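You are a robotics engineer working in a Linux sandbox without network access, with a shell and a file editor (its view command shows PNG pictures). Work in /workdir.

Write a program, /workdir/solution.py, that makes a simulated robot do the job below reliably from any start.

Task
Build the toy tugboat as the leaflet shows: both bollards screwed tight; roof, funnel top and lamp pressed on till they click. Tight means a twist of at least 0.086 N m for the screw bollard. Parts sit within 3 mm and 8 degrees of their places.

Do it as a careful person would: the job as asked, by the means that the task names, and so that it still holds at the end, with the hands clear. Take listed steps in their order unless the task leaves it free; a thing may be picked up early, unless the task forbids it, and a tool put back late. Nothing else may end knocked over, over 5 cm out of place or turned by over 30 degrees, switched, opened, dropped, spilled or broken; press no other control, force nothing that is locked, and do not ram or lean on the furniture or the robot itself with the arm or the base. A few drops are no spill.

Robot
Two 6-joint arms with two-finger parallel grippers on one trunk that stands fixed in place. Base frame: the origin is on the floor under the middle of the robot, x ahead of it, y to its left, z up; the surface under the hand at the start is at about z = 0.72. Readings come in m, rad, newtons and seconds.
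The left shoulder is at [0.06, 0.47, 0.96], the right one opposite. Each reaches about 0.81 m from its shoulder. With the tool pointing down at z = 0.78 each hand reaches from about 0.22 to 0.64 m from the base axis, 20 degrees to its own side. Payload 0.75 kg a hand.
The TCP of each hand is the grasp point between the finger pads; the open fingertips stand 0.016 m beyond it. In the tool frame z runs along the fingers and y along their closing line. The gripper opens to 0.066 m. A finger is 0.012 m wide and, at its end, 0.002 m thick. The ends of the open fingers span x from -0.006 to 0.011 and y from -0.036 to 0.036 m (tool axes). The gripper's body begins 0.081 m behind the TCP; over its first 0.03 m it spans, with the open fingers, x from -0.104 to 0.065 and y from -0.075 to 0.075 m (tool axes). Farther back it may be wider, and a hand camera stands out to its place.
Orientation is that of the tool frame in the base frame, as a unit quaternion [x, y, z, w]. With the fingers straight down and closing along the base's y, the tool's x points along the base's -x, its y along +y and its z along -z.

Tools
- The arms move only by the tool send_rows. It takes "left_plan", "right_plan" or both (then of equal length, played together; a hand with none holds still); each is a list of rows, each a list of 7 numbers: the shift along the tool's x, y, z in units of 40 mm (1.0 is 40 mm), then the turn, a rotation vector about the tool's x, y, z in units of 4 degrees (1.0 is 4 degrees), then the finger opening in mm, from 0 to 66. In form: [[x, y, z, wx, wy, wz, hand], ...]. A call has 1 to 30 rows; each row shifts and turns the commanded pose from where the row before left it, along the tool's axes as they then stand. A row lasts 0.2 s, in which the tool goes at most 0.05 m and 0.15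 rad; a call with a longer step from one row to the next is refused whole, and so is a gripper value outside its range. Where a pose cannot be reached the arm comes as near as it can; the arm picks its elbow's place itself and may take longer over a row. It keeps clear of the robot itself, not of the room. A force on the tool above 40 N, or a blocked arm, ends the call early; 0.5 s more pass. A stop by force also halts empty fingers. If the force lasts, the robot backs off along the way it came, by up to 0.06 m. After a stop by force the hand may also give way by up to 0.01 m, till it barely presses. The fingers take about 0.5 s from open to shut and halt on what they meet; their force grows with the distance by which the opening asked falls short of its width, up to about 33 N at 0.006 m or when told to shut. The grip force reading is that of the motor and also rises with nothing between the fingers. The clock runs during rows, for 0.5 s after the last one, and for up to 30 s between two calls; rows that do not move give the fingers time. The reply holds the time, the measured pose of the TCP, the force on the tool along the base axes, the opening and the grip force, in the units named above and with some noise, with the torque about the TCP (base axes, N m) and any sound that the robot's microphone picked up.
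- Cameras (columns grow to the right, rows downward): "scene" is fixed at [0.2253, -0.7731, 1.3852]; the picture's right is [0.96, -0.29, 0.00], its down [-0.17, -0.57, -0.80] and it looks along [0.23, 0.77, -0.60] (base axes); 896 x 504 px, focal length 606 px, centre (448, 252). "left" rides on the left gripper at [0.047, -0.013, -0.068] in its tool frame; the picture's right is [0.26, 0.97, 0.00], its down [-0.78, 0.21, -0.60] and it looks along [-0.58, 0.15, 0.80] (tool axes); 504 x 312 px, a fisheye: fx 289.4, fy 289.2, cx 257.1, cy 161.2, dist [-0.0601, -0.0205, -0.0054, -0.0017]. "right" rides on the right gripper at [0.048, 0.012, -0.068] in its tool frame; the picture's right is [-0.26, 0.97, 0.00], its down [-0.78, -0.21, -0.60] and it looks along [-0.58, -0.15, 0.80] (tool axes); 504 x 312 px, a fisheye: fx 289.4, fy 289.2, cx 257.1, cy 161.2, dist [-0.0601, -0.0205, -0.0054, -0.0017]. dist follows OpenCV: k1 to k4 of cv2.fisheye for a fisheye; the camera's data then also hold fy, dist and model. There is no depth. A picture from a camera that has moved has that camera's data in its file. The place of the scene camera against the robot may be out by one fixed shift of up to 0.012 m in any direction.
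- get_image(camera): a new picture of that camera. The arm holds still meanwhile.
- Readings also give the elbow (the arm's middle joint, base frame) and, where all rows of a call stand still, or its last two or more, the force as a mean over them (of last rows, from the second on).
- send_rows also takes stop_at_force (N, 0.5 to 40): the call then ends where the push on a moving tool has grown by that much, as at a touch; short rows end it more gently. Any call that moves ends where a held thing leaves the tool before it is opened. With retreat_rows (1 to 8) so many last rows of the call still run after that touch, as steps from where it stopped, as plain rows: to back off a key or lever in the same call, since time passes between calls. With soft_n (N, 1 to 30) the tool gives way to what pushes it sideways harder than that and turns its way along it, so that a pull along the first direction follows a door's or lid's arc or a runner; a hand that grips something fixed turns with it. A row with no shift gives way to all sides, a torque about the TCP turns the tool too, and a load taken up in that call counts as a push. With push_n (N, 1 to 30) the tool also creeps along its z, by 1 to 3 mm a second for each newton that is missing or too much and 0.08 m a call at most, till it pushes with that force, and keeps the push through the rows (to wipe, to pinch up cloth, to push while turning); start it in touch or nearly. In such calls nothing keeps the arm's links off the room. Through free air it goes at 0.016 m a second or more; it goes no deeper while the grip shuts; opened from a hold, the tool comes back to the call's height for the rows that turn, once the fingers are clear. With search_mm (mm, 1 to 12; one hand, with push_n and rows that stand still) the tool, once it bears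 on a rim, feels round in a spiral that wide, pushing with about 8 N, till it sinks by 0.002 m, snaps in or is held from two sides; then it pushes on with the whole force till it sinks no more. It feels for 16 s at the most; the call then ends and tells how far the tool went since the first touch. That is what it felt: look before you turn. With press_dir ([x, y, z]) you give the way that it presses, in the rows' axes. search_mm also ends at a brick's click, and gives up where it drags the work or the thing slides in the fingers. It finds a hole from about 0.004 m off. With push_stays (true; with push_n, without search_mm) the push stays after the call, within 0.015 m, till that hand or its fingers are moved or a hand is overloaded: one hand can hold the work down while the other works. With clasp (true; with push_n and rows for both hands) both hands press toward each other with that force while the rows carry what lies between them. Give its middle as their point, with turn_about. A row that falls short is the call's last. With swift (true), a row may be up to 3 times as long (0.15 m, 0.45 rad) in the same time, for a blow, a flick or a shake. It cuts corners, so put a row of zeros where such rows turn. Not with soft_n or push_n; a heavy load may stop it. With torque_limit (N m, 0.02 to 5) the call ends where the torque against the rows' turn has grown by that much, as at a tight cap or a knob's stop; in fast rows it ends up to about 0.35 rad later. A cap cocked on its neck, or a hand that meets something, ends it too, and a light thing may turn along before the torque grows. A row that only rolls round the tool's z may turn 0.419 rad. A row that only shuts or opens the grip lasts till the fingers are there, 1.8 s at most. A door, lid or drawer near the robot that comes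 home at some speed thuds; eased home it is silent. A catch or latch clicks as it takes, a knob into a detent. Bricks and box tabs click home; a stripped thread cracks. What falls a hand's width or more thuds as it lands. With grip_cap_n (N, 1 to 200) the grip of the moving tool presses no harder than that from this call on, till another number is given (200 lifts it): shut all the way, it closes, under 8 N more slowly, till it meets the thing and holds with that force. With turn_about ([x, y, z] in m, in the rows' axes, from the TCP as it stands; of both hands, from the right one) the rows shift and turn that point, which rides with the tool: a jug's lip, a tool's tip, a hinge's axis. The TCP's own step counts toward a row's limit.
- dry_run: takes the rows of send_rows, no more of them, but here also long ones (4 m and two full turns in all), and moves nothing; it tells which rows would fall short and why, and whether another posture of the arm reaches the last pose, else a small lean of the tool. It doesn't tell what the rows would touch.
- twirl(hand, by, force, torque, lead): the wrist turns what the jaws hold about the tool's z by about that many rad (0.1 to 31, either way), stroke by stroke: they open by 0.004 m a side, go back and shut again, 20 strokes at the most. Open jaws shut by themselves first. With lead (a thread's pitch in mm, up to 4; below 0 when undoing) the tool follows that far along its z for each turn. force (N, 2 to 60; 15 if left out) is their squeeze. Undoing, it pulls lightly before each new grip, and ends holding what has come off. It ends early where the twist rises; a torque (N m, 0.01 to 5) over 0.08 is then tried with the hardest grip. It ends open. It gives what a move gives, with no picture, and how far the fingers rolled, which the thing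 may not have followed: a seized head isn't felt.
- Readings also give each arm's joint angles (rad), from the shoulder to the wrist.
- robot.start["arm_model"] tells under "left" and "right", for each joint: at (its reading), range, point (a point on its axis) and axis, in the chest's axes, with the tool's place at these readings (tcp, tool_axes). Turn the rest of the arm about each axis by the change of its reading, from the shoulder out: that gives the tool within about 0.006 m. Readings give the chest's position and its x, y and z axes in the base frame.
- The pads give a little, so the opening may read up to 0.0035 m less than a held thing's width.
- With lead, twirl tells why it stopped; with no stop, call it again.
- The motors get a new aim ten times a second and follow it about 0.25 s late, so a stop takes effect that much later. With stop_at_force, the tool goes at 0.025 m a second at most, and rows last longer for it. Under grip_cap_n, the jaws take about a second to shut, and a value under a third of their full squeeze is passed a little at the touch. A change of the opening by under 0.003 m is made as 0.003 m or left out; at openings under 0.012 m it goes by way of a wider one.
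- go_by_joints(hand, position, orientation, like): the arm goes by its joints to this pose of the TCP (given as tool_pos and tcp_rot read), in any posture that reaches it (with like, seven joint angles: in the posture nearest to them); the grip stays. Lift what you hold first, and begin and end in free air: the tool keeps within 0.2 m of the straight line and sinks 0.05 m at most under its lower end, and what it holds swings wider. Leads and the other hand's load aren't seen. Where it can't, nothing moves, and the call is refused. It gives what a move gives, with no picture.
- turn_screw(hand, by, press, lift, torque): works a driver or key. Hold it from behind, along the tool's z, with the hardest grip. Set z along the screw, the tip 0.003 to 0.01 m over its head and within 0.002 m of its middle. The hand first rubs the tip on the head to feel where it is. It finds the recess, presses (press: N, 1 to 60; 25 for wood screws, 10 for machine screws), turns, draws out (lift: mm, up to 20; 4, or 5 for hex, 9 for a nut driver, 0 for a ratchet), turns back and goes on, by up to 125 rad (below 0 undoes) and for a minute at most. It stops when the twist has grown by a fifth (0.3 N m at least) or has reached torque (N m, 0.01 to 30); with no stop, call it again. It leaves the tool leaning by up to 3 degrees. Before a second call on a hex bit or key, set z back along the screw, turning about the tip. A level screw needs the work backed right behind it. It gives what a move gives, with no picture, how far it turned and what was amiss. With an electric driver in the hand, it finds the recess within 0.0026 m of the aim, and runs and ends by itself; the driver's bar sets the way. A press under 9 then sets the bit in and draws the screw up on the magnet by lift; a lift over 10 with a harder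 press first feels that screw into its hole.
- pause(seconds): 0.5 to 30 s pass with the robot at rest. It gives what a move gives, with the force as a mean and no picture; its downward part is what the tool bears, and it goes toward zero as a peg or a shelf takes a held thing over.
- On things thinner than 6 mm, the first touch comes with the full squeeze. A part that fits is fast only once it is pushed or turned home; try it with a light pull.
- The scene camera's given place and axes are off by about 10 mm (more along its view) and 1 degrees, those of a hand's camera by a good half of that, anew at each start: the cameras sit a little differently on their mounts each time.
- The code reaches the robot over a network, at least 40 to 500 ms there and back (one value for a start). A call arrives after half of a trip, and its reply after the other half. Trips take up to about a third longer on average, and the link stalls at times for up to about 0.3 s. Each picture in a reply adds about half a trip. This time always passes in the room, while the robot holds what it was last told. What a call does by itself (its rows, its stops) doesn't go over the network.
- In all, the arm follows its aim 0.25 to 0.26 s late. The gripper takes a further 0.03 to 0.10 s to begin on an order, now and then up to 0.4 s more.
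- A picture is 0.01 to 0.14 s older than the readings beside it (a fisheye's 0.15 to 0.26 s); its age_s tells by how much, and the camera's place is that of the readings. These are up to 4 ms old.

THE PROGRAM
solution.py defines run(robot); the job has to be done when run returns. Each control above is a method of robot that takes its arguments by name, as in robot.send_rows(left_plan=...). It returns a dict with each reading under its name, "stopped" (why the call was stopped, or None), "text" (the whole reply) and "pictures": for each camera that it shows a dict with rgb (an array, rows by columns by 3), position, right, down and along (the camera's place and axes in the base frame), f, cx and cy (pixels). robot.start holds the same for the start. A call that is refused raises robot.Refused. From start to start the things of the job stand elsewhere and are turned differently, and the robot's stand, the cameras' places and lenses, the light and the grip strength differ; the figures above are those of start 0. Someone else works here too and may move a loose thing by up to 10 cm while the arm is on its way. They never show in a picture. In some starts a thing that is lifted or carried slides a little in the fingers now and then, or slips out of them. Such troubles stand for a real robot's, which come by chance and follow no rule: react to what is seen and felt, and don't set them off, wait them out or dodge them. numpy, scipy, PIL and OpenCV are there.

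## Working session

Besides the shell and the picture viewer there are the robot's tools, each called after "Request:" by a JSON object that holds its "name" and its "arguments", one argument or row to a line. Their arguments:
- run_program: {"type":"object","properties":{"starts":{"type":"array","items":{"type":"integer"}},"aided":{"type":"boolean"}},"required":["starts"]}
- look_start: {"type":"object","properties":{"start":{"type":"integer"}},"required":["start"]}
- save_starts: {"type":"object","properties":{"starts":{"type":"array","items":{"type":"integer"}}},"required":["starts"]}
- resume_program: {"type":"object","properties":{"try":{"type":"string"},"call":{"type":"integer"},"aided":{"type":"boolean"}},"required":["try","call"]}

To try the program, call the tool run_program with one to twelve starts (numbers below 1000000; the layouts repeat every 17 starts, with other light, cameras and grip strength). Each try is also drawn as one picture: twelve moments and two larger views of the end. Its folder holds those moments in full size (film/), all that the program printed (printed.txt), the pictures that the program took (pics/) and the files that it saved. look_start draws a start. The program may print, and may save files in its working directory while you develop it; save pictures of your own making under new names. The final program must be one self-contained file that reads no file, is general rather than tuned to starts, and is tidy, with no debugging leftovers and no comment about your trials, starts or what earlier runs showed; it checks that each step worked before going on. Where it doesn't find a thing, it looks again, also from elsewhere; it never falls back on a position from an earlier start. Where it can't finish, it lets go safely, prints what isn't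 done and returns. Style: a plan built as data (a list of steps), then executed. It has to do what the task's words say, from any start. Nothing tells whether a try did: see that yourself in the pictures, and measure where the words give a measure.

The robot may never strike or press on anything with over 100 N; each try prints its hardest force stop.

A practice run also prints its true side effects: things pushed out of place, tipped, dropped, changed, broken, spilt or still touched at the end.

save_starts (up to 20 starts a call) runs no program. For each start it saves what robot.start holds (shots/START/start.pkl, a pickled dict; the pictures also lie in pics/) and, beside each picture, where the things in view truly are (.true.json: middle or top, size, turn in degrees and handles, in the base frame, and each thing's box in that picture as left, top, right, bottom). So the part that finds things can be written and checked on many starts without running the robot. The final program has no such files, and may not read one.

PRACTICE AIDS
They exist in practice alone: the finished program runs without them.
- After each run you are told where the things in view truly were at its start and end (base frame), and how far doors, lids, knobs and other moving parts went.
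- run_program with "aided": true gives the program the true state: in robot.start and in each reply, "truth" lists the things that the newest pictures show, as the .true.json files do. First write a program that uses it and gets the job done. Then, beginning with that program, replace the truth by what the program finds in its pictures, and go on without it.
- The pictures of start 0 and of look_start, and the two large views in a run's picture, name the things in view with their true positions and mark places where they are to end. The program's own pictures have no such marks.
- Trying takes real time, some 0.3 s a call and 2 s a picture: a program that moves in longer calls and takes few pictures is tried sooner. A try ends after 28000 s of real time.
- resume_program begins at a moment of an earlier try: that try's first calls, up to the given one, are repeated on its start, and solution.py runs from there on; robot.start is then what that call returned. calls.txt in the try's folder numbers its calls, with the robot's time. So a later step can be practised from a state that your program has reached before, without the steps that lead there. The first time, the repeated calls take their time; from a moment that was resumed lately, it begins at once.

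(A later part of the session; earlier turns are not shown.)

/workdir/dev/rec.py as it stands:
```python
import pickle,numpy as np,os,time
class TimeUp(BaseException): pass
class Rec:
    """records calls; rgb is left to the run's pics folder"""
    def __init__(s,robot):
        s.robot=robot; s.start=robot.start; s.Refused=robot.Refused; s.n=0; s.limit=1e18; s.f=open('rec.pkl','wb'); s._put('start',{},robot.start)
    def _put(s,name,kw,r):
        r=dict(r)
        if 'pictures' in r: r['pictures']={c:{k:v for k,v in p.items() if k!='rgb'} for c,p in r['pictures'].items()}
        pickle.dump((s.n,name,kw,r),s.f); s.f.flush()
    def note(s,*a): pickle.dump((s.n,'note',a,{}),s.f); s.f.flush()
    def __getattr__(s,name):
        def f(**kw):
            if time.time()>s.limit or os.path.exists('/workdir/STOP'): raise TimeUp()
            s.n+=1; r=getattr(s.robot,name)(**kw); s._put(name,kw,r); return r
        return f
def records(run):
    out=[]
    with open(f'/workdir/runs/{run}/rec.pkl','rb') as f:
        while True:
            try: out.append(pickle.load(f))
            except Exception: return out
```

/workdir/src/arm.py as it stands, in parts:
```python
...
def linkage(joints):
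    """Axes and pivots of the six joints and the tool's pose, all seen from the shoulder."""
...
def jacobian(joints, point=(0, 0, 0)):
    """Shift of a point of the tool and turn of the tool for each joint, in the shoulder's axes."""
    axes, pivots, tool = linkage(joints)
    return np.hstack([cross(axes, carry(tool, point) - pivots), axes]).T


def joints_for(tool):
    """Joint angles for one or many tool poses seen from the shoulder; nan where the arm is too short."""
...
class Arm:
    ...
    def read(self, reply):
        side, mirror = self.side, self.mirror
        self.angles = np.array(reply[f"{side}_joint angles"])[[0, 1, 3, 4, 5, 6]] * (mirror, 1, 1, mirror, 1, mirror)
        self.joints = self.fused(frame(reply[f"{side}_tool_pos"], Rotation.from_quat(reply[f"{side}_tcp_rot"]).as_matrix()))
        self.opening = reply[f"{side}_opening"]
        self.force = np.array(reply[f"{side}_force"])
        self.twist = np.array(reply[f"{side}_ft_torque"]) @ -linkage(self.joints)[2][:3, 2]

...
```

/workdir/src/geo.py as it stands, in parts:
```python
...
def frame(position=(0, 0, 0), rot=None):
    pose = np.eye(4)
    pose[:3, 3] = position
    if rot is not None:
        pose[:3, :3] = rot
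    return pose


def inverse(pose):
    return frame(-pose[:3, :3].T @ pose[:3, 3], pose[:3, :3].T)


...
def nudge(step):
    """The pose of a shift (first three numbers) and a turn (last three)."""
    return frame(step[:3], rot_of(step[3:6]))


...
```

```bash
cd /workdir; for s in 0 2 3 6 9 12 13 16; do echo "== $s"; grep -B7 -A1 "snap" runs/025_start$s/log.txt | grep -v "in hand\|  look" | cut -c1-120; done; echo; awk '/STEP wheelhouse/{c++} c>=1' runs/025_start2/log.txt | grep -v "in hand" | cut -c1-200 | head -90
```

```text
== 0
 234     steer 2.19 0.00 [-0.1 0.7 9.9] 0.76 owed 3.60 F [-2.0 -2.8 0.1]
 235     steer 1.00 3.00 [0.2 -0.3 6.0] 0.40 owed 0.00 F [-3.1 -2.6 0.2]
 236     steer 4.04 0.00 [0.2 0.0 4.0] 0.17 owed 1.96 F [-1.1 -0.8 0.7]
 237     steer 1.50 0.00 [1.2 0.7 3.5] 1.33 owed 3.00 F [-0.8 -2.0 2.7]
 238     steer 1.50 0.00 [0.5 0.6 3.5] 0.75 owed 4.50 F [1.6 1.6 3.3]
 239   press 8 3.28 0.22 [-1.5 -1.8 9.1] {}
 240   press 13 3.28 0.23 [1.4 0.6 12.6] {}
 241   press 18 2.34 0.49 [6.0 4.2 14.5] {'heard': 'snap'}
 242   press 23 2.17 0.75 [2.8 1.3 16.9] {}
== 2
 225     steer 1.00 3.00 [1.1 -0.5 10.2] 1.27 owed 5.90 F [0.5 0.2 1.2]
 226     steer 1.00 4.00 [-1.0 0.3 3.0] 0.99 owed 0.00 F [3.0 3.1 2.4]
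 227     steer 1.50 0.00 [-0.8 -0.1 3.0] 0.83 owed 1.49 F [2.4 2.3 2.7]
 228     steer 1.50 0.00 [0.7 -0.8 2.9] 1.06 owed 2.96 F [-4.5 -2.8 1.2]
 229     steer 1.50 0.00 [-0.5 -0.0 2.7] 0.51 owed 4.27 F [-3.0 -2.9 0.9]
 230   press 8 2.33 0.73 [1.2 1.2 8.6] {}
 231   press 13 2.03 0.74 [2.7 2.9 12.5] {}
 232   press 18 1.23 1.36 [0.1 0.1 15.1] {'heard': 'snap'}
 233   press 23 0.97 1.63 [3.2 3.9 17.7] {}
--
 635     steer 0.00 0.00 [-0.8 -0.0 6.0] 0.92 owed 0.00 F [1.8 1.8 -0.2]
 636     steer 5.00 0.00 [0.5 1.7 5.9] 1.84 owed 4.90 F [0.2 1.1 0.9]
 637     steer 1.00 3.00 [-0.6 0.2 4.0] 0.62 owed 0.00 F [-0.5 0.1 0.7]
 638     steer 5.00 0.00 [-1.2 1.2 3.4] 1.82 owed 4.39 F [-3.4 -3.5 1.5]
 639   press 8 3.02 1.56 [1.3 1.3 10.2] {}
 640   press 13 2.92 1.73 [-0.1 -0.6 11.8] {}
 641   press 18 2.52 1.60 [1.5 2.0 13.8] {}
 642   press 23 1.42 2.38 [0.3 1.2 16.1] {'heard': 'snap'}
 643   press 28 1.32 2.51 [4.3 4.1 20.9] {}
== 3
 233     steer 1.00 4.00 [-2.3 0.6 3.8] 2.36 owed 0.00 F [-1.5 1.7 1.6]
 234     steer 1.79 0.00 [-0.0 -1.0 3.0] 0.95 owed 1.01 F [-0.2 0.9 4.7]
 235     steer 1.50 0.00 [0.4 -0.8 2.9] 0.85 owed 2.41 F [-2.1 0.4 3.9]
 236     steer 1.50 0.00 [0.1 -0.5 3.0] 0.49 owed 3.91 F [-0.4 0.7 4.5]
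 237   press 8 2.70 0.57 [0.0 -0.4 9.0] {}
 238   press 13 2.40 0.39 [1.8 -1.4 12.4] {}
 239   press 18 2.30 0.90 [2.8 -1.1 15.2] {}
 240   press 23 1.19 1.38 [4.4 -4.0 18.3] {'heard': 'snap'}
 241   press 28 0.88 1.77 [5.7 -4.0 21.0] {}
== 6
 359     steer 4.72 0.00 [0.5 0.4 6.6] 0.65 owed 4.57 F [0.5 0.2 0.8]
 360     steer 1.00 3.00 [-0.3 0.4 4.2] 0.52 owed 0.00 F [-1.8 -1.9 0.4]
 361     steer 2.17 0.00 [0.7 0.3 4.0] 0.74 owed 2.03 F [-1.2 -1.9 -0.1]
 362     steer 1.50 0.00 [0.0 0.4 4.1] 0.40 owed 3.53 F [-1.9 -2.5 0.3]
 363   press 8 3.80 0.29 [-1.3 -1.6 9.6] {}
 364   press 13 3.58 0.25 [3.0 2.4 13.5] {}
 365   press 18 3.47 0.55 [2.1 2.1 17.1] {}
 366   press 23 2.51 1.93 [5.9 7.2 19.6] {'heard': 'snap'}
 367   press 28 2.49 2.02 [3.4 2.2 22.5] {}
== 9
 221     steer 8.55 0.00 [-1.4 1.0 10.8] 1.78 owed 0.00 F [-3.6 2.5 2.4]
 222     steer 0.00 0.00 [1.0 -0.9 9.0] 1.37 owed 0.00 F [-0.5 -0.1 1.2]
 223     steer 5.00 0.00 [0.2 0.6 3.9] 0.59 owed 0.00 F [-1.6 1.6 1.4]
 224     steer 1.87 0.00 [-0.3 -0.4 3.4] 0.52 owed 1.38 F [-3.1 1.5 1.2]
 225     steer 1.50 0.00 [0.9 -0.6 3.7] 1.02 owed 2.88 F [-0.1 -0.3 1.0]
 226     steer 1.50 0.00 [0.2 -0.1 3.6] 0.23 owed 4.26 F [-3.2 2.4 2.8]
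 227   press 8 3.37 0.18 [0.7 -0.1 8.3] {}
 228   press 13 2.17 0.75 [1.0 -1.6 10.4] {'heard': 'snap'}
 229   press 18 2.07 0.72 [1.8 -1.5 13.7] {}
--
 638     steer 1.00 5.00 [-0.8 -1.3 3.4] 1.72 owed 0.00 F [-2.6 -2.2 0.8]
 639     steer 4.45 0.00 [1.2 0.2 3.2] 1.34 owed 4.23 F [0.5 -0.9 4.5]
 640   press 8 2.97 1.77 [0.1 -0.7 11.7] {}
 641   press 13 2.90 1.86 [0.4 -1.0 14.3] {}
 642   press 18 2.96 1.34 [-1.4 -1.7 15.3] {}
 643   press 23 2.68 1.30 [2.0 1.7 18.7] {}
 644   press 28 2.05 1.36 [3.8 2.6 18.6] {'heard': 'snap'}
 645   press 33 1.93 1.41 [-0.6 -0.5 24.3] {}
== 12
 363     steer 0.00 7.00 [0.6 0.1 3.8] 0.66 owed 7.15 F [-3.0 -0.3 4.8]
 364     steer 0.00 7.00 [1.7 -0.6 4.2] 1.80 owed 7.15 F [1.5 0.3 5.2]
 365   press 8 4.07 1.40 [1.5 0.7 9.8] {}
 366   press 13 4.06 1.74 [4.1 2.2 12.7] {}
 367   press 18 3.96 1.87 [0.4 0.0 15.4] {}
 368   press 23 3.83 2.32 [4.5 2.5 19.1] {}
 369   press 28 3.92 2.77 [0.9 0.4 19.9] {}
 370   press 33 3.02 3.28 [0.1 0.8 22.2] {'heard': 'snap'}
 370   put False 3.02 3.28
== 13
 261     steer 0.00 0.00 [0.7 -0.1 15.5] 0.72 owed 0.00 F [-0.3 0.3 0.5]
 262     steer 2.34 0.00 [-0.1 0.5 12.0] 0.50 owed 0.00 F [0.8 0.9 1.4]
 263     steer 5.00 0.00 [-0.6 0.3 8.5] 0.66 owed 1.48 F [1.2 -0.2 0.1]
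 264     steer 3.52 0.00 [-0.5 -0.1 4.4] 0.47 owed 0.00 F [-3.4 -4.2 0.1]
 265     steer 2.38 0.00 [1.0 0.8 4.0] 1.33 owed 2.03 F [1.5 -0.7 4.6]
 266     steer 1.50 0.00 [0.7 0.5 3.9] 0.90 owed 3.45 F [0.1 -1.3 3.9]
 267   press 8 3.55 0.38 [-1.6 -0.6 10.8] {}
 268   press 13 2.63 0.83 [0.7 0.6 12.1] {'heard': 'snap'}
 269   press 18 2.53 0.81 [1.3 1.5 15.1] {}
== 16
 238     steer 4.99 0.00 [0.0 -0.2 3.5] 0.19 owed 1.54 F [-1.5 0.9 2.2]
 239     steer 1.50 0.00 [0.7 -0.9 3.4] 1.09 owed 2.87 F [-0.7 0.5 3.5]
 240     steer 1.50 0.00 [0.3 -0.5 3.5] 0.58 owed 4.37 F [-3.4 2.5 3.6]
 241   press 8 3.14 0.14 [2.8 -1.8 9.8] {}
 242   press 13 3.04 0.78 [2.6 -2.6 11.8] {}
 243   press 18 3.21 1.70 [3.0 -2.0 14.9] {}
 244   press 23 2.99 2.29 [3.8 -3.3 18.8] {}
 245   press 28 1.76 2.85 [4.2 -3.0 19.2] {'heard': 'snap'}
 246   press 33 -9.23 7.99 [4.8 -2.9 17.6] {}

 593 STEP wheelhouse
 593 wheelhouse right tilt 40.00 toll 2.82 
 596   look 0.75 trim [-1.3 0.3 0.1 0.1 0.2 0.1] part 1.26/504 [1.3 0.4 0.0 0.0 -0.0 -0.0] o0596
 598     steer 10.00 0.00 [1.2 0.7 14.3] 1.42 owed 2.75 F [-0.2 0.4 1.5]
 599     steer 7.25 0.00 [-0.8 -0.2 4.3] 0.83 owed 0.00 F [-3.4 -1.5 1.4]
 600     steer 3.25 0.00 [0.6 0.7 1.9] 0.93 owed 0.89 F [-0.1 -0.5 0.2]
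 601     steer 1.50 0.00 [-0.7 0.7 1.0] 1.06 owed 1.50 F [-1.6 -0.4 1.1]
 602   gripped 46.80 47.80 0.68 0.69
 603   look 0.67 trim [-1.4 0.0 -0.1 0.1 0.2 0.0] host None o0603
 606   look 0.89 trim [-0.3 0.3 -0.3 0.1 0.0 -0.1] host [-0.0 -0.2 0.0 -0.0 -0.0 -0.0] o0606
 608   look 0.94 trim [-0.6 0.2 -0.4 0.1 -0.0 -0.1] host [0.1 0.1 0.0 0.0 -0.0 0.0] o0608
 609     steer 0.00 0.00 [-0.9 -0.5 13.6] 1.12 owed 0.00 F [0.9 1.3 0.9]
 610     steer 3.94 0.00 [-1.9 -0.5 9.8] 2.00 owed 0.06 F [-0.1 -0.9 0.0]
 611     steer 0.00 0.00 [1.0 0.1 10.1] 1.06 owed 0.06 F [0.8 -0.3 0.7]
 612     steer 4.94 0.00 [-2.6 -0.9 4.2] 2.85 owed 0.00 F [-2.2 -2.1 0.7]
 613     steer 5.00 0.00 [0.5 1.0 1.0] 1.17 owed 1.82 F [-3.0 -2.7 0.8]
 614     steer 2.17 0.00 [-0.1 1.5 1.0] 1.56 owed 4.00 F [-1.9 -1.9 2.8]
 615     steer 1.00 3.00 [0.7 2.6 1.2] 2.68 owed 5.00 F [0.5 -0.2 3.7]
 615   put True 1.18 2.68
 617   opened 64.00 63.80 [-0.2 0.7 0.3]
 619   sits? [120.8 80.6 80.1] 1.31 -0.12 0.84 o0619
 619 time wheelhouse 1002 real 2441 cpu 63
 619 == saved wheelhouse
 619 STEP roof
 619 roof right tilt 30.00 toll 2.03 
 621   look 0.72 trim [-1.0 -0.7 0.3 0.3 0.2 -0.3] part 1.30/430 [0.3 -0.6 -0.0 -0.0 -0.0 0.3] o0621
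 623     steer 10.00 0.00 [0.7 0.8 10.2] 1.12 owed 0.44 F [-0.6 -1.6 0.9]
 624     steer 8.79 0.00 [1.5 1.5 1.9] 2.25 owed 0.47 F [-0.9 -0.6 1.1]
 625     steer 1.50 0.00 [-0.3 0.3 -0.7] 0.46 owed 0.00 F [-1.9 -1.4 1.0]
 626   gripped 51.10 51.50 0.79 -0.73
 627   look 0.63 trim [-0.9 -1.0 0.1 0.3 0.3 -0.3] host None o0627
 630   look 0.80 trim [0.5 0.3 -0.4 0.1 -0.2 -0.1] host [0.1 0.2 -0.1 -0.0 0.1 0.1] o0630
 632   look 0.62 trim [0.8 0.3 -0.6 0.1 -0.2 -0.1] host [-0.3 0.2 -0.0 -0.1 0.2 0.1] o0632
 633     steer 0.00 0.00 [-0.7 -0.9 7.1] 1.25 owed 0.00 F [1.9 1.1 1.5]
 634     steer 0.00 0.00 [-2.1 -1.2 6.8] 2.47 owed 0.00 F [-1.1 -2.0 0.0]
 635     steer 0.00 0.00 [-0.8 -0.0 6.0] 0.92 owed 0.00 F [1.8 1.8 -0.2]
 636     steer 5.00 0.00 [0.5 1.7 5.9] 1.84 owed 4.90 F [0.2 1.1 0.9]
 637     steer 1.00 3.00 [-0.6 0.2 4.0] 0.62 owed 0.00 F [-0.5 0.1 0.7]
 638     steer 5.00 0.00 [-1.2 1.2 3.4] 1.82 owed 4.39 F [-3.4 -3.5 1.5]
 639   press 8 3.02 1.56 [1.3 1.3 10.2] {}
 640   press 13 2.92 1.73 [-0.1 -0.6 11.8] {}
 641   press 18 2.52 1.60 [1.5 2.0 13.8] {}
 642   press 23 1.42 2.38 [0.3 1.2 16.1] {'heard': 'snap'}
 643   press 28 1.32 2.51 [4.3 4.1 20.9] {}
 644   press 33 1.23 2.76 [1.9 2.4 22.2] {}
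 644   put False 1.23 2.76
 647   look 0.60 trim [0.2 0.3 -0.4 0.1 -0.2 -0.1] host [0.4 0.0 -0.2 0.1 0.5 0.1] o0647
 648     steer 3.31 0.00 [2.3 1.4 16.0] 2.82 owed 3.31 F [3.1 3.5 -1.7]
 649     steer 4.88 0.00 [-1.1 -0.5 14.9] 1.22 owed 7.10 F [-0.6 -0.3 -1.7]
 650     steer 0.00 0.00 [0.5 0.1 16.3] 0.55 owed 7.10 F [0.4 1.5 -1.0]
 651     steer 0.00 3.00 [0.8 1.7 19.6] 2.00 owed 7.10 F [2.5 1.4 -0.1]
 652     steer 0.00 4.00 [1.2 -0.3 18.9] 1.46 owed 6.40 F [1.9 2.2 0.5]
 653   look 0.75 trim [-0.2 0.2 -0.1 0.1 -0.1 -0.1] host [0.5 0.1 -0.1 -0.0 0.3 0.0] o0653
 654     steer 1.00 5.00 [-1.1 -0.2 21.5] 1.12 owed 7.40 F [-1.8 -2.3 -0.6]
 655     steer 0.00 6.00 [0.0 0.5 18.3] 0.46 owed 0.00 F [3.5 4.0 -0.8]
 656     steer 5.00 0.00 [0.6 0.9 21.3] 1.13 owed 5.00 F [2.2 1.7 0.2]
 657     steer 1.00 7.00 [1.2 1.5 23.9] 1.96 owed 6.00 F [1.5 0.9 -1.2]
 658   look 0.72 trim [0.3 0.2 -0.4 0.1 -0.2 -0.1] host [-0.3 -0.1 0.1 -0.1 -0.4 -0.1] o0658
 659     steer 1.00 7.00 [-0.5 -1.8 19.9] 1.92 owed 0.00 F [-1.3 -1.5 -0.9]
 660     steer 5.00 0.00 [0.6 -0.4 22.1] 0.80 owed 5.00 F [1.5 1.7 -0.1]
 661     steer 1.00 7.00 [-1.3 0.1 24.6] 1.39 owed 6.00 F [0.0 0.2 -0.6]
 662     steer 1.00 7.00 [-0.2 -1.3 20.8] 1.37 owed 0.00 F [-0.3 -0.7 -1.1]
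 663     steer 5.00 0.00 [0.1 -0.2 22.1] 0.27 owed 5.00 F [-0.5 0.3 -2.1]
 664   look 0.76 trim [0.3 0.3 0.0 0.1 -0.1 -0.1] host [0.3 -0.0 -0.1 -0.0 -0.0 -0.0] o0664
 665     steer 1.00 7.00 [0.2 2.6 24.3] 2.66 owed 6.00 F [2.1 2.5 -0.3]
 666     steer 1.00 7.00 [0.6 -1.2 19.8] 1.45 owed 0.00 F [0.5 1.2 -0.9]
 666   put False 19.75 1.45
 669   look 0.58 trim [0.3 0.1 -0.4 0.0 -0.2 -0.1] host [-0.2 -0.5 0.1 -0.1 -0.1 -0.2] o0669
 670     steer 5.41 0.00 [-0.7 -0.1 6.9] 0.71 owed 0.00 F [-0.3 0.0 0.3]
 671     steer 5.00 0.00 [-1.3 0.5 2.9] 1.44 owed 1.01 F [-0.6 0.5 0.2]
 672     steer 2.92 0.00 [-0.0 1.2 2.4] 1.26 owed 3.43 F [-1.4 -1.4 3.3]
 673   press 8 2.23 1.15 [1.3 2.0 10.1] {}
 674   press 13 2.23 0.92 [1.0 0.3 10.6] {}
 675   press 18 2.23 0.55 [1.5 0.9 16.1] {}
 676   press 23 2.13 0.59 [-0.3 -0.3 16.8] {}
 677   press 28 2.13 1.23 [0.8 0.4 19.0] {}
 678   press 33 1.93 1.93 [1.4 2.3 21.7] {}
 678   put False 1.93 1.93
 679 !! setback roof the roof did not go in
 683   look 0.44 trim [-0.6 0.7 -0.0 0.0 0.1 -0.2] host None o0683
 685   look 0.44 trim [-0.7 0.7 -0.2 0.1 0.1 -0.3] host None o0685
 686     steer 5.00 0.00 [2.9 9.5 32.0] 9.92 owed 4.94 F [-5.9 -9.2 21.9]
 686 !! setback roof something is in the way of the roof
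 689     steer 8.00 0.00 [-1.3 0.8 292.7] 1.54 owed 0.70 F [2.1 3.7 -1.8]
 690     steer 7.30 0.00 [-1.1 0.4 286.5] 1.20 owed 1.06 F [0.3 2.4 -1.5]
 691     steer 6.94 0.00 [-2.2 -0.5 279.2] 2.25 owed 0.00 F [0.3 2.0 -0.7]
 692     steer 8.00 0.00 [-1.3 2.1 276.2] 2.52 owed 4.98 F [1.2 2.3 -0.8]
```

```bash
cd /workdir/dev; cat > aims.py <<'E'
"""joint aims and joints per call"""
from harness import *
from rec import records
import glob
class L: pass
def trace(run):
    run=os.path.basename(sorted(glob.glob(f'/workdir/runs/{run}*'))[0]); R=records(run); link=L(); link.reply=R[0][3]
    arms={s:Arm(link,s) for s in('right','left')}; T={s:linkage(a.joints)[2] for s,a in arms.items()}; out=[]
    for n,name,kw,r in R[1:]:
        if name=='go_by_joints': s=kw['hand']; T[s]=inverse(arms[s].shoulder)@frame(kw['position'],Rotation.from_quat(kw['orientation']).as_matrix())
        elif name=='send_rows':
            s='left' if 'left_plan' in kw else 'right'
            for row in kw[s+'_plan']: T[s]=T[s]@nudge(np.r_[np.array(row[:3])*0.04,np.radians(row[3:6])*4])
        else: continue
        a=arms[s]; a.read(r)
        if r['stopped']: T[s]=linkage(a.joints)[2]
        out.append(dict(n=n,side=s,aim=joints_for(T[s]),q=a.joints.copy(),F=a.force,rows=len(kw.get(s+'_plan',[])),pos=linkage(a.joints)[2][:3,3],r=r,kw=kw))
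    return out
if __name__=='__main__':
    O=trace(sys.argv[1]); lo,hi=int(sys.argv[2]),int(sys.argv[3]); last={}
    f=lambda v:' '.join(f'{x:6.1f}' for x in v)
    for o in O:
        p=last.get(o['side'],o); last[o['side']]=o
        if lo<=o['n']<=hi: print(o['n'],o['side'][0],f"{o['rows']:2d}",'daim',f((o['aim']-p['aim'])[:5]*1e3),'| dq',f((o['q']-p['q'])[:5]*1e3),'| lag',f((o['q']-o['aim'])[:5]*1e3),'| dp',f((o['pos']-p['pos'])*1e3))
    print(o['q'])
E
python3 aims.py 025_start2 628 672
```

```text
628 r  7 daim  -23.9  -98.5   24.9  -70.9   50.3 | dq  -16.9  -81.1   24.7  -61.9   38.6 | lag   12.0   37.1    4.0   12.4  -14.1 | dp   -0.1   -7.7   28.1
629 r 16 daim  418.5  328.6 -1071.9 -413.8  421.4 | dq  406.2  307.5 -1059.5 -425.8  427.5 | lag   -0.3   16.0   16.4    0.4   -8.0 | dp   25.9  256.4  121.4
631 r  9 daim   17.2   45.2  -19.3  -17.6  -23.5 | dq   15.3   56.7  -53.9  -24.7   -6.2 | lag   -2.2   27.5  -18.2   -6.8    9.3 | dp    1.1    9.1  -17.8
633 r  5 daim   -0.0   -0.0    0.0   15.7   -1.3 | dq    0.7    1.3   19.4   19.9  -19.4 | lag   -1.5   28.7    1.3   -2.7   -8.7 | dp   -2.4    1.6   -5.4
634 r  5 daim    0.0    0.0    0.0    1.4   -3.6 | dq    0.0    0.2    0.2    3.4    5.6 | lag   -1.5   28.9    1.5   -0.6    0.5 | dp   -1.3   -0.2   -0.3
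635 r  5 daim    0.0    0.0   -0.0   -1.0   -7.8 | dq    0.9    0.1    4.1   -0.8  -13.3 | lag   -0.5   29.0    5.6   -0.4   -5.1 | dp    1.1    1.0   -0.8
636 r  5 daim    0.0    8.3    0.0   -0.9   -6.4 | dq    0.3    4.9   -7.2    1.5   -4.9 | lag   -0.3   25.7   -1.6    2.0   -3.6 | dp    1.3    1.6   -0.1
637 r 14 daim   -0.0   -0.0    0.0   -4.7    5.3 | dq    1.9   -0.1    2.5  -10.1    4.9 | lag    1.7   25.6    0.8   -3.4   -4.0 | dp   -1.1   -1.3   -1.9
638 r  5 daim    0.0    8.2    0.0   -0.7   -5.2 | dq    1.9    4.1   -6.2   -0.5    3.0 | lag    3.5   21.6   -5.3   -3.1    4.2 | dp   -0.7    1.1   -0.6
639 r  4 daim   -0.2   14.2    7.4  -10.4   18.2 | dq   -0.3    0.9    0.0    0.2   -2.6 | lag    3.4    8.2  -12.7    7.5  -16.5 | dp    0.5    0.1   -0.4
640 r  4 daim   -0.0    8.9    6.2   -3.0    4.7 | dq   -0.5   -0.2    0.0    1.3    5.4 | lag    2.9   -0.9  -18.9   11.7  -15.8 | dp   -0.7   -0.6   -0.1
641 r  4 daim   -0.0    8.6    5.7   -3.1    5.3 | dq   -0.4    2.0   -3.6   -1.6    4.8 | lag    2.5   -7.4  -28.2   13.3  -16.3 | dp    0.0   -0.4   -0.4
642 r  4 daim   -0.0    8.9    6.2   -3.0    4.7 | dq   -0.9   -0.6    4.8    4.0   -0.2 | lag    1.6  -16.8  -29.6   20.2  -21.2 | dp   -0.6   -0.6   -1.1
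643 r  4 daim   -0.0    9.5    7.3   -2.6    3.0 | dq    0.3   -1.6    3.3   -1.1   -2.1 | lag    1.9  -28.0  -33.7   21.7  -26.3 | dp   -0.1   -0.2   -0.1
644 r  4 daim   -0.0    8.6    5.7   -3.1    5.3 | dq   -0.7   -0.8    1.9    1.5    0.4 | lag    1.2  -37.4  -37.5   26.3  -31.2 | dp   -0.1   -0.4   -0.1
645 r  3 daim   -2.6  -70.9  -42.4   24.9  -27.8 | dq   -0.2   -1.9    2.0    0.0   -4.4 | lag    3.6   31.5    6.9    1.5   -7.8 | dp    0.6    0.2    0.8
646 r  6 daim   -0.0  -28.5  -18.9   -8.8    9.2 | dq    1.0   -3.9  -22.3  -11.5   16.6 | lag    4.5   56.2    3.5   -1.2   -0.4 | dp    1.7    1.0    8.9
648 r  5 daim    0.0    0.0    0.0   -2.2    2.9 | dq   -0.4   -7.8    1.0   -6.3   -3.3 | lag    4.1   48.4    4.5   -5.3   -6.5 | dp    1.7   -0.3    4.5
649 r  5 daim   -0.0   -0.0    0.0   -0.9   10.1 | dq    0.3   -2.8    6.0    2.2   12.7 | lag    4.4   45.6   10.4   -2.1   -3.9 | dp   -3.1   -1.7   -1.1
650 r  5 daim    0.0    0.0   -0.0   -0.8   -3.9 | dq   -0.5   -0.6   -2.2   -0.9   -4.4 | lag    3.8   45.0    8.2   -2.3   -4.4 | dp    1.4    0.5    1.4
651 r 14 daim   -0.0    0.0    0.0    0.7    1.3 | dq    0.5   -0.8   -7.2    2.7    1.5 | lag    4.4   44.2    1.0   -0.3   -4.2 | dp    0.3    1.5    3.3
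652 r 14 daim    0.0    0.0   -0.0   -3.7    5.9 | dq   -0.4   -1.1    1.5   -9.1    3.9 | lag    4.0   43.1    2.5   -5.8   -6.1 | dp    0.4   -1.8   -0.7
654 r 14 daim   -0.0   -0.0    0.0    3.0    4.0 | dq   -0.4   -1.4   -6.9    2.1   19.5 | lag    3.6   41.7   -4.3   -6.6    9.4 | dp   -2.0   -0.9    2.3
655 r 14 daim    0.0    0.0   -0.0   -1.6   -3.1 | dq   -0.1    0.1   12.3    2.8  -19.4 | lag    3.5   41.8    8.0   -2.2   -6.9 | dp    1.0    0.5   -3.2
656 r  5 daim   -0.0    0.0    0.0   -3.0    2.3 | dq    0.1    0.8  -11.8   -2.7    9.1 | lag    3.6   42.6   -3.9   -1.8   -0.1 | dp    0.5    0.5    3.1
657 r 14 daim    0.0    0.0   -0.0   -1.8    3.7 | dq    0.2   -1.9   -4.2   -1.3    1.4 | lag    3.8   40.8   -8.0   -1.3   -2.4 | dp    0.5    0.5    2.6
659 r 14 daim   -0.0   -0.0    0.0    3.2    3.8 | dq   -0.0   -0.2   10.0   -2.7    2.9 | lag    3.8   40.6    2.0   -7.2   -3.4 | dp   -1.6   -2.1   -4.0
660 r  5 daim    0.0   -0.0    0.0    2.6   -4.0 | dq   -0.3   -0.6   -4.1    2.6   -3.4 | lag    3.5   40.0   -2.1   -7.1   -2.8 | dp    1.0    1.2    2.3
661 r 14 daim   -0.0    0.0   -0.0    9.2   -2.3 | dq   -0.1   -0.6   -2.8   18.5    3.8 | lag    3.4   39.4   -5.0    2.2    3.2 | dp   -2.1    2.2    2.5
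662 r 14 daim    0.0    0.0   -0.0   -6.8    3.3 | dq   -0.0   -0.4    8.7  -12.6    0.2 | lag    3.4   39.0    3.7   -3.6    0.1 | dp    0.1   -2.8   -3.9
663 r  5 daim    0.0   -0.0    0.0    1.6   -2.0 | dq    0.5   -0.2   -2.9    1.3   -1.9 | lag    3.9   38.8    0.9   -3.9    0.3 | dp    0.3    1.0    1.4
665 r 14 daim    0.0    0.0   -0.0   -1.7   -4.0 | dq   -0.2   -0.1   -4.3    4.1   -8.2 | lag    3.7   38.8   -3.5    1.9   -3.9 | dp    1.6    1.9    2.5
666 r 14 daim   -0.0   -0.0    0.0   -1.3    9.4 | dq    0.3   -1.0   12.4   -7.2    1.8 | lag    4.0   37.8    8.9   -3.9  -11.5 | dp   -1.4   -2.7   -4.6
667 r  2 daim    0.3    2.4    6.0   -4.7   -9.1 | dq   -0.1    0.4   -2.2   -3.9    3.0 | lag    3.6   35.8    0.7   -3.1    0.6 | dp    0.3   -0.5    0.1
668 r  5 daim    0.0   20.3   16.1   11.6  -15.3 | dq   -0.0    5.4   13.0   11.3  -19.3 | lag    3.6   20.9   -2.4   -3.3   -3.4 | dp   -0.4    1.1   -6.3
670 r  5 daim   -0.0    9.5    0.0    2.3   -7.2 | dq   -0.0   11.5    0.1    1.2   -6.4 | lag    3.6   23.0   -2.3   -4.4   -2.6 | dp    0.2    0.1   -7.0
671 r  5 daim   -0.0    8.3   -0.0   -0.5   -6.1 | dq    1.0    8.5   -3.7    1.0   -0.3 | lag    4.6   23.1   -6.0   -2.9    3.2 | dp   -0.5    0.6   -4.0
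672 r  5 daim   -0.0    4.5    0.0   -3.9   -4.5 | dq   -0.4    0.8    1.6    1.0   -9.0 | lag    4.2   19.4   -4.3    2.1   -1.3 | dp    1.2    0.6   -0.5
[ 1.16  0.73  1.55 -0.81  0.63  1.83]
```

```bash
cd /workdir/dev; cat > t46.py <<'E'
from aims import *
import re
D1=[];D2=[];S=[]
for s in (0,2,3,6,9,12,13,16):
    O=trace(f'025_start{s}'); steer={int(l.split()[0]) for l in open(f'/workdir/runs/025_start{s}/log.txt') if ' steer ' in l}
    cnt={'left':0,'right':0}
    for o in O:
        if o['n'] in steer: cnt[o['side']]+=1; o['sg']=(-1)**cnt[o['side']]
    d1=[];d2=[];sg=[]
    for a,b,c in zip(O,O[1:],O[2:]):
        if all(o['n'] in steer and o['rows']==5 and abs(o['F'][2])<2.0 for o in(a,b,c)):
            l=[o['q']-o['aim'] for o in(a,b,c)]
            if np.abs(l[2]-l[1])[:2].max()>0.006 or np.abs(l[0]-l[1])[:2].max()>0.006: continue
            J=jacobian(c['q'],PAD)[:3]
            d1.append(np.r_[l[2]-l[1],J@(l[2]-l[1])]); d2.append(np.r_[l[2]-l[0],J@(l[2]-l[0])]); sg.append(c['sg'])
    d1,d2,sg=np.array(d1)*1e3,np.array(d2)*1e3,np.array(sg)
    print(s,len(d1),'rms1',np.sqrt((d1**2).mean(0)).round(1),'rms2',np.sqrt((d2**2).mean(0)).round(1),'signed',(d1*sg[:,None]).mean(0).round(1)[:6])
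E
python3 t46.py
```

```text
0 57 rms1 [1.2 2.3 5.  3.4 6.5 2.3 0.9 1.  1.7] rms2 [2.2 2.9 4.2 3.1 5.5 2.6 1.2 1.6 2.1] signed [ 0.1 -0.3  0.5 -1.6 -1.6 -0.1]
2 80 rms1 [0.8 2.2 5.2 3.3 5.8 3.1 0.8 0.9 2. ] rms2 [1.4 2.8 5.3 3.2 4.9 3.6 0.8 1.1 2.1] signed [-0.1  0.1  0.9 -1.1 -1.9 -0.3]
3 66 rms1 [0.8 1.9 3.4 2.9 5.1 3.1 0.8 1.  1.4] rms2 [1.4 2.5 4.9 2.7 4.9 3.4 1.  1.  1.8] signed [-0.2  0.3 -0.3 -1.5 -2.2 -0.7]
6 45 rms1 [0.7 2.4 4.4 3.8 5.9 3.3 0.7 0.8 1.5] rms2 [1.5 3.1 5.7 3.2 6.2 3.  1.  1.1 1.9] signed [ 0.2 -0.   0.3 -1.9  0.3 -0.7]
9 56 rms1 [0.8 2.5 5.9 3.  6.8 2.7 0.8 0.7 1.7] rms2 [0.9 3.2 6.5 2.8 5.3 2.8 1.  0.8 1.9] signed [-0.2  0.2 -0.6 -0.6 -1.  -1.3]
12 57 rms1 [0.5 2.8 5.9 3.1 6.7 4.5 0.8 0.6 1.4] rms2 [0.8 3.4 6.3 3.2 5.7 4.3 0.7 0.7 1.4] signed [-0.1 -0.5  1.  -0.6 -3.2 -1.4]
13 47 rms1 [1.  2.3 6.1 3.1 5.8 4.1 0.8 0.8 1.8] rms2 [1.2 3.2 6.5 3.2 6.  3.1 0.9 0.9 2.2] signed [-0.2 -0.4  0.7 -0.6 -2.3 -2.7]
16 55 rms1 [0.7 2.2 3.2 3.4 4.8 3.4 0.8 0.6 1.4] rms2 [1.1 2.9 4.4 3.5 6.  3.7 1.  0.8 1.7] signed [-0.   0.4 -0.6 -1.3  0.7  0.2]
```

```bash
cd /workdir; for s in 12 13 6 16; do echo "== $s"; awk '/time survey/{c=1} /time clearing/{c=0} c' runs/025_start$s/log.txt | grep -v "in hand" | cut -c1-190 | head -42; done
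```

```text
== 12
  57 time survey 91 real 120 cpu 19
  57 == saved survey
  57 funnel top drag right 60.00 [3.6 -33.0 15.9] [16.2 -93.6 -0.2]
  60   look 0.93 trim [-0.3 0.8 -0.0 -0.1 -0.2 -0.2] part 1.19/196 [0.5 -0.1 -0.0 -0.0 0.0 1.5] o0060
  62     steer 5.00 0.00 [-0.2 1.0 4.6] 1.07 owed 0.00 F [-4.3 -1.7 0.8]
  63     steer 5.00 0.00 [1.8 0.5 2.7] 1.83 owed 3.12 F [0.9 -1.1 2.3]
  64   dragged -4.27 [-1.2 1.1 -3.9] [4.9 2.2 -2.6]
  72   seek [676.0 -161.5 743.0] [funnel top] o0072 o0072 o0072
  72   found funnel top 1.16 [659.8 -92.5 743.9] 90.00
  72 funnel top drag right 35.00 [3.6 0.0 15.9] [-69.9 -121.4 -0.0]
  74   look 0.62 trim [-0.5 0.1 -0.3 -0.1 -0.0 -0.1] part 1.10/67 [-0.0 0.0 0.3 2.5 0.0 -0.0] o0074
  76     steer 5.00 0.00 [-0.8 0.4 3.3] 0.90 owed 0.00 F [-1.7 -0.4 0.5]
  77     steer 5.00 0.00 [0.3 1.1 1.5] 1.15 owed 3.18 F [-4.4 -3.5 3.7]
  78   dragged -4.22 [2.1 0.9 -4.2] [4.3 1.6 -1.4]
  86   seek [592.2 -212.2 743.0] [funnel top] o0086 o0086 o0086
== 13
  56 time survey 101 real 127 cpu 18
  56 == saved survey
  56 red funnel ring drag right 35.00 [3.6 0.0 15.9] [-0.2 -80.0 -0.2]
  59   look 0.86 trim [-1.1 0.1 -0.1 0.3 -0.3 0.0] part 1.27/185 [0.2 0.2 0.0 0.0 -0.0 -0.0] o0059
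  61     steer 5.00 0.00 [-0.1 0.8 6.2] 0.81 owed 2.34 F [-3.0 -2.5 1.4]
  62     steer 2.66 0.00 [0.4 1.2 4.4] 1.24 owed 0.82 F [0.9 1.2 0.9]
  63     steer 4.18 0.00 [-1.1 -0.4 -0.1] 1.16 owed 0.00 F [-3.2 -2.2 2.3]
  64     steer 5.00 0.00 [2.5 1.7 -1.4] 3.00 owed 3.63 F [0.5 -0.3 1.7]
  65   dragged -8.40 [-0.3 -3.1 -8.1] [3.9 2.9 -1.7]
  73   seek [563.5 -76.2 743.0] [red funnel ring] o0073 o0073 o0073
  73   found red funnel ring 1.15 [567.8 -16.8 742.9] 90.00
  73 red funnel ring drag right 30.00 [3.6 0.0 15.9] [-55.3 -95.6 -0.5]
  75   look 0.91 trim [-0.3 -0.3 -0.3 0.4 -0.1 0.1] part 0.92/138 [0.0 -0.5 0.2 -2.6 -0.0 0.0] o0075
  77     steer 5.00 0.00 [-1.8 -3.2 -1.0] 3.66 owed 0.00 F [-3.6 -2.5 1.6]
  78     steer 5.00 0.00 [3.1 -1.3 0.1] 3.38 owed 5.00 F [-1.3 -1.7 2.9]
  79   dragged -6.17 [-0.6 -1.2 -5.6] [3.4 2.3 -1.6]
  87   seek [513.2 -112.2 743.0] [red funnel ring] o0087 o0087 o0087
== 6
  56 time survey 92 real 107 cpu 18
  56 == saved survey
  56 red funnel ring drag left 40.00 [3.6 33.0 15.9] [-0.1 125.4 -0.8]
  58   look 0.89 trim [0.0 -0.0 -0.3 -0.0 -0.1 0.0] part 1.35/120 [0.1 0.1 -0.0 -0.0 0.0 -0.2] o0058
  60     steer 5.00 0.00 [-0.9 -0.1 3.1] 0.86 owed 0.00 F [-4.0 3.0 1.5]
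  61     steer 5.00 0.00 [0.5 -0.8 -0.5] 0.95 owed 1.36 F [-1.5 0.4 1.6]
  62     steer 3.64 0.00 [1.0 -1.6 -1.2] 1.85 owed 4.34 F [-2.8 2.5 3.9]
  63   dragged -7.93 [0.1 -0.0 -7.1] [4.1 -1.8 -2.1]
  71   seek [602.3 172.6 743.0] [red funnel ring] o0071 o0071 o0071
  71   found red funnel ring 1.24 [599.3 133.6 742.9] 90.00
  71 red funnel ring drag left 15.00 [3.6 0.0 15.9] [-16.9 93.5 -0.1]
  73   look 0.93 trim [-0.4 0.4 0.0 0.3 0.2 0.1] part 1.07/148 [0.0 0.3 -0.3 -0.1 -0.0 -0.0] o0073
  75     steer 5.00 0.00 [-2.4 0.2 0.8] 2.42 owed 0.00 F [-3.0 1.7 1.8]
  76     steer 5.00 0.00 [-0.2 -0.9 -1.4] 0.97 owed 2.82 F [-5.4 4.6 3.8]
  77     steer 2.18 0.00 [1.7 -2.2 -1.3] 2.83 owed 5.00 F [-1.1 1.1 5.7]
  78   dragged -4.74 [0.7 -1.2 -4.6] [4.2 -1.3 -2.0]
  86   seek [584.4 226.0 743.0] [red funnel ring] o0086 o0086 o0086
  86   found red funnel ring 1.33 [607.9 153.9 734.8] 0.00
  86 funnel top drag right 40.00 [3.6 0.0 15.9] [-22.8 -60.8 -0.1]
  89   look 0.80 trim [0.0 0.8 -0.5 -0.1 -0.2 -0.1] part 1.21/196 [0.3 -0.2 -0.0 0.0 -0.0 0.5] o0089
  91     steer 5.00 0.00 [-1.7 0.3 4.6] 1.74 owed 0.00 F [-4.8 -4.3 0.9]
  92     steer 5.00 0.00 [-0.8 0.4 -0.9] 0.87 owed 0.00 F [-5.3 -2.6 1.8]
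  93     steer 5.00 0.00 [1.3 1.1 -2.1] 1.74 owed 3.79 F [0.1 0.6 1.3]
  94   dragged -7.92 [1.6 -2.1 -7.8] [5.1 2.1 -2.2]
 102   seek [581.0 -69.5 743.0] [funnel top] o0102 o0102 o0102
 102   found funnel top 1.22 [589.7 -31.2 743.9] 90.00
 102 funnel top drag right 30.00 [3.6 0.0 15.9] [-22.3 -61.0 -0.0]
 104   look 0.68 trim [0.1 0.8 -0.7 -0.1 -0.0 -0.1] part 0.94/112 [-0.0 -0.1 0.4 -3.3 -0.0 0.0] o0104
 106     steer 0.00 0.00 [-0.5 -0.2 1.3] 0.56 owed 0.00 F [-4.6 -4.1 1.7]
 107     steer 5.00 0.00 [-0.0 2.0 0.6] 2.01 owed 4.30 F [-3.6 -3.0 1.8]
 108   dragged -2.00 [0.6 1.1 -2.0] [4.0 3.1 -1.4]
 116   seek [568.3 -90.8 743.0] [funnel top] o0116 o0116 o0116
 116   found funnel top 1.19 [591.1 -31.1 743.9] 90.00
 116 funnel top drag right 30.00 [3.6 0.0 15.9] [-32.5 -56.3 0.0]
 118   look 0.69 trim [0.2 0.8 -0.7 -0.1 -0.0 -0.1] part 1.18/102 [0.0 -0.3 0.1 2.0 -0.0 -0.0] o0118
 120     steer 0.00 0.00 [0.9 -0.6 10.0] 1.08 owed 0.00 F [-2.1 -2.6 0.5]
 121     steer 5.00 0.00 [0.2 -0.0 6.9] 0.22 owed 1.84 F [-0.9 -0.6 0.5]
 122     steer 3.16 0.00 [0.4 0.6 4.1] 0.74 owed 0.36 F [0.7 0.3 0.1]
 123     steer 4.64 0.00 [1.1 -0.9 1.4] 1.41 owed 2.29 F [-3.5 -2.2 2.5]
 124     steer 2.71 0.00 [1.5 -0.2 1.4] 1.50 owed 5.00 F [-3.4 -2.9 6.4]
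 125   dragged -1.68 [-1.2 1.5 -1.7] [4.2 3.3 -1.2]
 133   seek [558.0 -86.0 743.0] [funnel top] o0133 o0133 o0133
== 16
  56 time survey 109 real 132 cpu 19
  56 == saved survey
  56 red funnel ring drag right 40.00 [3.6 0.0 15.9] [-0.2 -80.2 -0.0]
  59   look 0.90 trim [-0.3 0.4 -0.7 -0.0 -0.3 -0.2] part 1.30/174 [0.3 0.2 -0.0 0.0 -0.0 -0.8] o0059
  61     steer 5.00 0.00 [0.4 0.4 4.2] 0.57 owed 0.53 F [-2.5 -2.2 0.7]
  62     steer 4.47 0.00 [0.4 0.3 0.6] 0.52 owed 0.81 F [-5.3 -4.8 2.2]
  63     steer 4.19 0.00 [0.9 2.2 0.0] 2.39 owed 4.45 F [-5.0 -4.4 4.0]
  64   dragged -0.80 [2.0 1.5 -0.8] [4.5 3.2 -1.2]
  72   seek [613.8 -103.5 743.0] [red funnel ring] o0072 o0072 o0072
  72   found red funnel ring 1.33 [612.2 -103.7 734.8] 0.00
```

```bash
cd /workdir; awk '/STEP deck/{c=1} /time deck/{c=0} c' runs/025_start13/log.txt | grep -v "in hand" | cut -c1-170 | head -70; echo; awk '/STEP paddle/{c=1} /STEP wheelhouse/{c=0} c' runs/025_start12/log.txt | grep -v "in hand" | cut -c1-170 | head -60
```

```text
  87 STEP deck
  87 deck left tilt 5.00 toll 0.28 
  90   look 0.92 trim [-0.5 -0.1 -0.2 0.1 0.0 -0.1] part 1.33/864 [0.2 -0.2 0.0 0.0 -0.0 -0.1] o0090
  92     steer 10.00 0.00 [0.5 0.9 3.8] 1.08 owed 0.79 F [0.2 0.4 1.1]
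  93     steer 2.00 0.00 [-0.8 0.9 0.4] 1.25 owed 0.00 F [-0.1 -0.5 0.9]
  94   gripped 46.20 46.20 1.67 0.55
  95   look 0.08 trim [-0.5 -0.0 -0.2 0.1 0.0 -0.1] host None o0095
  96 !! setback deck the left arm was stopped: stopped in row 4 (left hand): the held thing left the tool; the commanded pose is now the measured one
  98 STEP deck
 106   seek [304.3 41.1 743.0] [red funnel ring,deck] o0106 o0106 o0106
 106   found deck 1.27 [301.2 39.6 737.2] 0.00
 106   doubtful red funnel ring 0.86 [416.7 -55.5 761.1] 90.00
 106   doubtful red funnel ring 0.71 [421.3 -10.3 761.1] 90.00
 109   seek [416.7 -55.5 761.1] [red funnel ring] o0109
 109   found red funnel ring 0.71 [465.3 -79.5 761.1] 90.00
 109 deck right tilt 20.00 toll 0.77 
 111   look 0.91 trim [-0.2 0.3 -0.8 0.1 -0.2 0.0] part 1.39/515 [0.2 -0.2 0.0 0.0 0.0 0.1] o0111
 113     steer 10.00 0.00 [-0.5 -0.2 2.8] 0.51 owed 0.00 F [-1.4 -1.9 0.2]
 114     steer 1.78 0.00 [0.1 -0.1 0.1] 0.15 owed 0.00 F [0.0 -1.7 -0.8]
 115   gripped 46.20 46.20 0.14 0.01
 116   look 0.90 trim [-0.2 0.9 -0.2 -0.0 -0.3 0.2] host None o0116
 119   look 0.57 trim [-0.7 -0.2 -0.8 0.1 -0.2 -0.1] host [0.0 0.0 0.0 0.0 0.0 0.0] o0119
 121   look 0.76 trim [-0.8 -0.4 -0.9 0.2 -0.2 -0.1] host [0.0 0.0 0.0 0.0 0.0 0.0] o0121
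 122     steer 0.00 0.00 [-3.0 -2.2 26.8] 4.13 owed 0.00 F [-4.2 -5.6 -1.0]
 123     steer 0.00 0.00 [0.8 0.5 24.8] 1.36 owed 0.00 F [2.3 1.0 -0.7]
 124     steer 0.00 0.00 [-2.0 -1.6 21.4] 2.68 owed 0.00 F [-2.3 -2.4 -1.7]
 125     steer 0.00 0.00 [1.0 1.0 25.1] 1.65 owed 0.00 F [-3.6 -3.2 -1.0]
 126     steer 5.00 0.00 [-0.1 0.9 22.1] 0.97 owed 2.00 F [-3.8 -4.1 -1.0]
 127     steer 3.00 0.00 [-0.1 -0.4 18.4] 0.61 owed 0.00 F [-4.9 -5.2 -1.2]
 128     steer 5.00 0.00 [-0.1 0.1 12.2] 0.19 owed 0.00 F [-3.9 -3.8 -1.2]
 129     steer 5.00 0.00 [1.4 0.8 9.2] 1.68 owed 1.98 F [1.1 1.6 -0.5]
 130     steer 3.02 0.00 [-0.7 0.4 7.2] 1.03 owed 1.00 F [-1.6 -1.0 -0.8]
 131     steer 4.00 0.00 [0.4 0.8 1.6] 0.99 owed 0.00 F [4.1 3.1 4.2]
 132     steer 4.64 0.00 [1.0 0.6 1.6] 1.25 owed 4.57 F [2.4 0.7 5.6]
 133     steer 1.00 3.00 [0.7 0.8 1.6] 1.30 owed 5.56 F [-1.6 -2.3 2.8]
 133   put True 1.56 1.30
 135   opened 63.20 63.20 [2.7 2.3 0.7]
 137   sits? [139.4 139.5 140.2] 1.55 0.93 0.34 o0137

 536 STEP paddle wheel
 543   seek [464.5 -28.9 743.0] [roof] o0543 o0543 o0543
 543   doubtful roof 0.71 [453.3 -28.5 739.1] 180.00
 543   doubtful roof 0.60 [449.7 -43.4 753.7] 90.00
 543   doubtful roof 0.58 [469.0 -37.3 753.7] 90.00
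 543   seek [453.3 -28.5 739.1] [roof]
 543   seek [453.3 -28.5 739.1] [roof]
 545   seek [449.7 -43.4 753.7] [roof] o0545
 545   found roof 1.18 [457.1 -28.0 739.1] 180.00
 545 paddle wheel left tilt 10.00 toll 0.51 
 548   look 0.87 trim [-0.3 0.4 1.0 -0.4 -0.1 -0.0] part 1.16/703 [-0.1 0.1 -0.0 -0.0 -0.0 -0.1] o0548
 550     steer 10.00 0.00 [-1.2 0.3 7.6] 1.29 owed 0.00 F [0.6 -0.1 0.6]
 551     steer 6.56 0.00 [-0.7 -0.3 0.7] 0.76 owed 0.00 F [0.9 -0.5 -0.3]
 552   gripped 43.70 45.20 1.72 0.65
 553   look 0.82 trim [-0.2 0.6 0.7 -0.4 -0.1 -0.0] host None o0553
 556   look 0.74 trim [0.1 1.4 1.5 0.4 0.2 -0.3] host [0.0 -0.0 0.0 -0.0 0.0 0.0] o0556
 558   look 0.71 trim [-0.2 1.8 1.4 0.4 0.2 -0.4] host [0.0 0.0 0.0 -0.0 0.0 -0.0] o0558
 559     steer 0.00 0.00 [-1.2 2.0 31.9] 2.38 owed 0.00 F [-1.4 0.6 -0.2]
 560     steer 0.00 0.00 [0.1 0.1 31.8] 0.21 owed 0.00 F [0.2 0.8 0.3]
 561     steer 2.26 0.00 [0.7 -0.1 29.0] 0.67 owed 0.00 F [3.2 -2.7 3.4]
 562     steer 5.00 0.00 [1.1 -0.6 29.3] 1.28 owed 5.00 F [1.1 -1.0 4.0]
 563     steer 1.00 3.00 [1.7 0.9 28.9] 2.04 owed 5.58 F [0.7 0.3 5.9]
 564     steer 1.00 4.00 [0.0 -1.5 28.9] 1.55 owed 6.58 F [-1.3 0.9 3.7]
 565   look 0.73 trim [-0.7 1.9 1.3 0.3 0.2 -0.4] host [0.0 0.0 0.0 -0.0 0.0 -0.0] o0565
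 566     steer 1.00 5.00 [0.5 -0.1 29.1] 0.51 owed 7.44 F [-4.6 2.2 3.8]
 567     steer 0.00 6.00 [-0.7 0.5 28.5] 0.91 owed 6.84 F [1.9 -0.5 9.3]
 568     steer 1.00 7.00 [0.1 3.5 20.3] 3.68 owed 0.00 F [-0.5 0.5 -0.2]
 569     steer 5.00 0.00 [0.8 -0.2 17.3] 0.88 owed 1.97 F [-0.2 0.2 0.2]
 570     steer 3.03 0.00 [-0.2 1.2 15.4] 1.35 owed 1.10 F [-1.2 0.2 -0.2]
 571     steer 3.90 0.00 [-0.4 0.5 10.4] 0.69 owed 0.00 F [-3.1 2.6 0.2]
 572     steer 5.00 0.00 [-0.2 -0.1 4.7] 0.28 owed 0.00 F [-0.3 0.4 1.3]
 573     steer 5.00 0.00 [0.9 -0.1 0.3] 0.89 owed 0.58 F [0.8 -1.0 0.6]
 574     steer 2.69 0.00 [0.9 -0.1 -1.0] 0.88 owed 1.98 F [-3.4 1.9 3.9]
 575     steer 1.50 0.00 [0.8 -0.0 -1.0] 0.83 owed 3.47 F [0.4 -0.1 2.8]
 575   put True -1.03 0.58
 577   opened 60.90 60.70 [-0.3 0.7 -0.1]
 579   sits? [122.1 121.2 94.8] 0.99 -0.34 0.62 o0579
 579 time paddle wheel 1074 real 2056 cpu 112
 579 == saved paddle wheel
 589 inspect o0589 o0589 o0589 o0589
 589    deck 1.28 1589 [1.0 0.4 0.6]
 589    cabin 1.22 1467 [1.0 -0.4 0.7]
 589    lower red funnel ring 1.31 198 [1.0 0.4 0.5]
 589    white funnel ring 1.10 205 [1.5 0.5 1.9]
 589    upper red funnel ring 1.24 358 [0.7 0.6 0.4]
 589    wheelhouse 0.06 1251 [1.3 0.0 0.8]
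 591   sits? [20.4 18.5] 3.07 -1.07 1.85 o0591
 593   sits? [15.5 22.4] 4.00 -0.84 2.38 o0593
 593    paddle wheel 1.18 815 [0.5 0.6 0.1]
 593 time inspection 1107 real 2086 cpu 116
 593 == saved inspection
```

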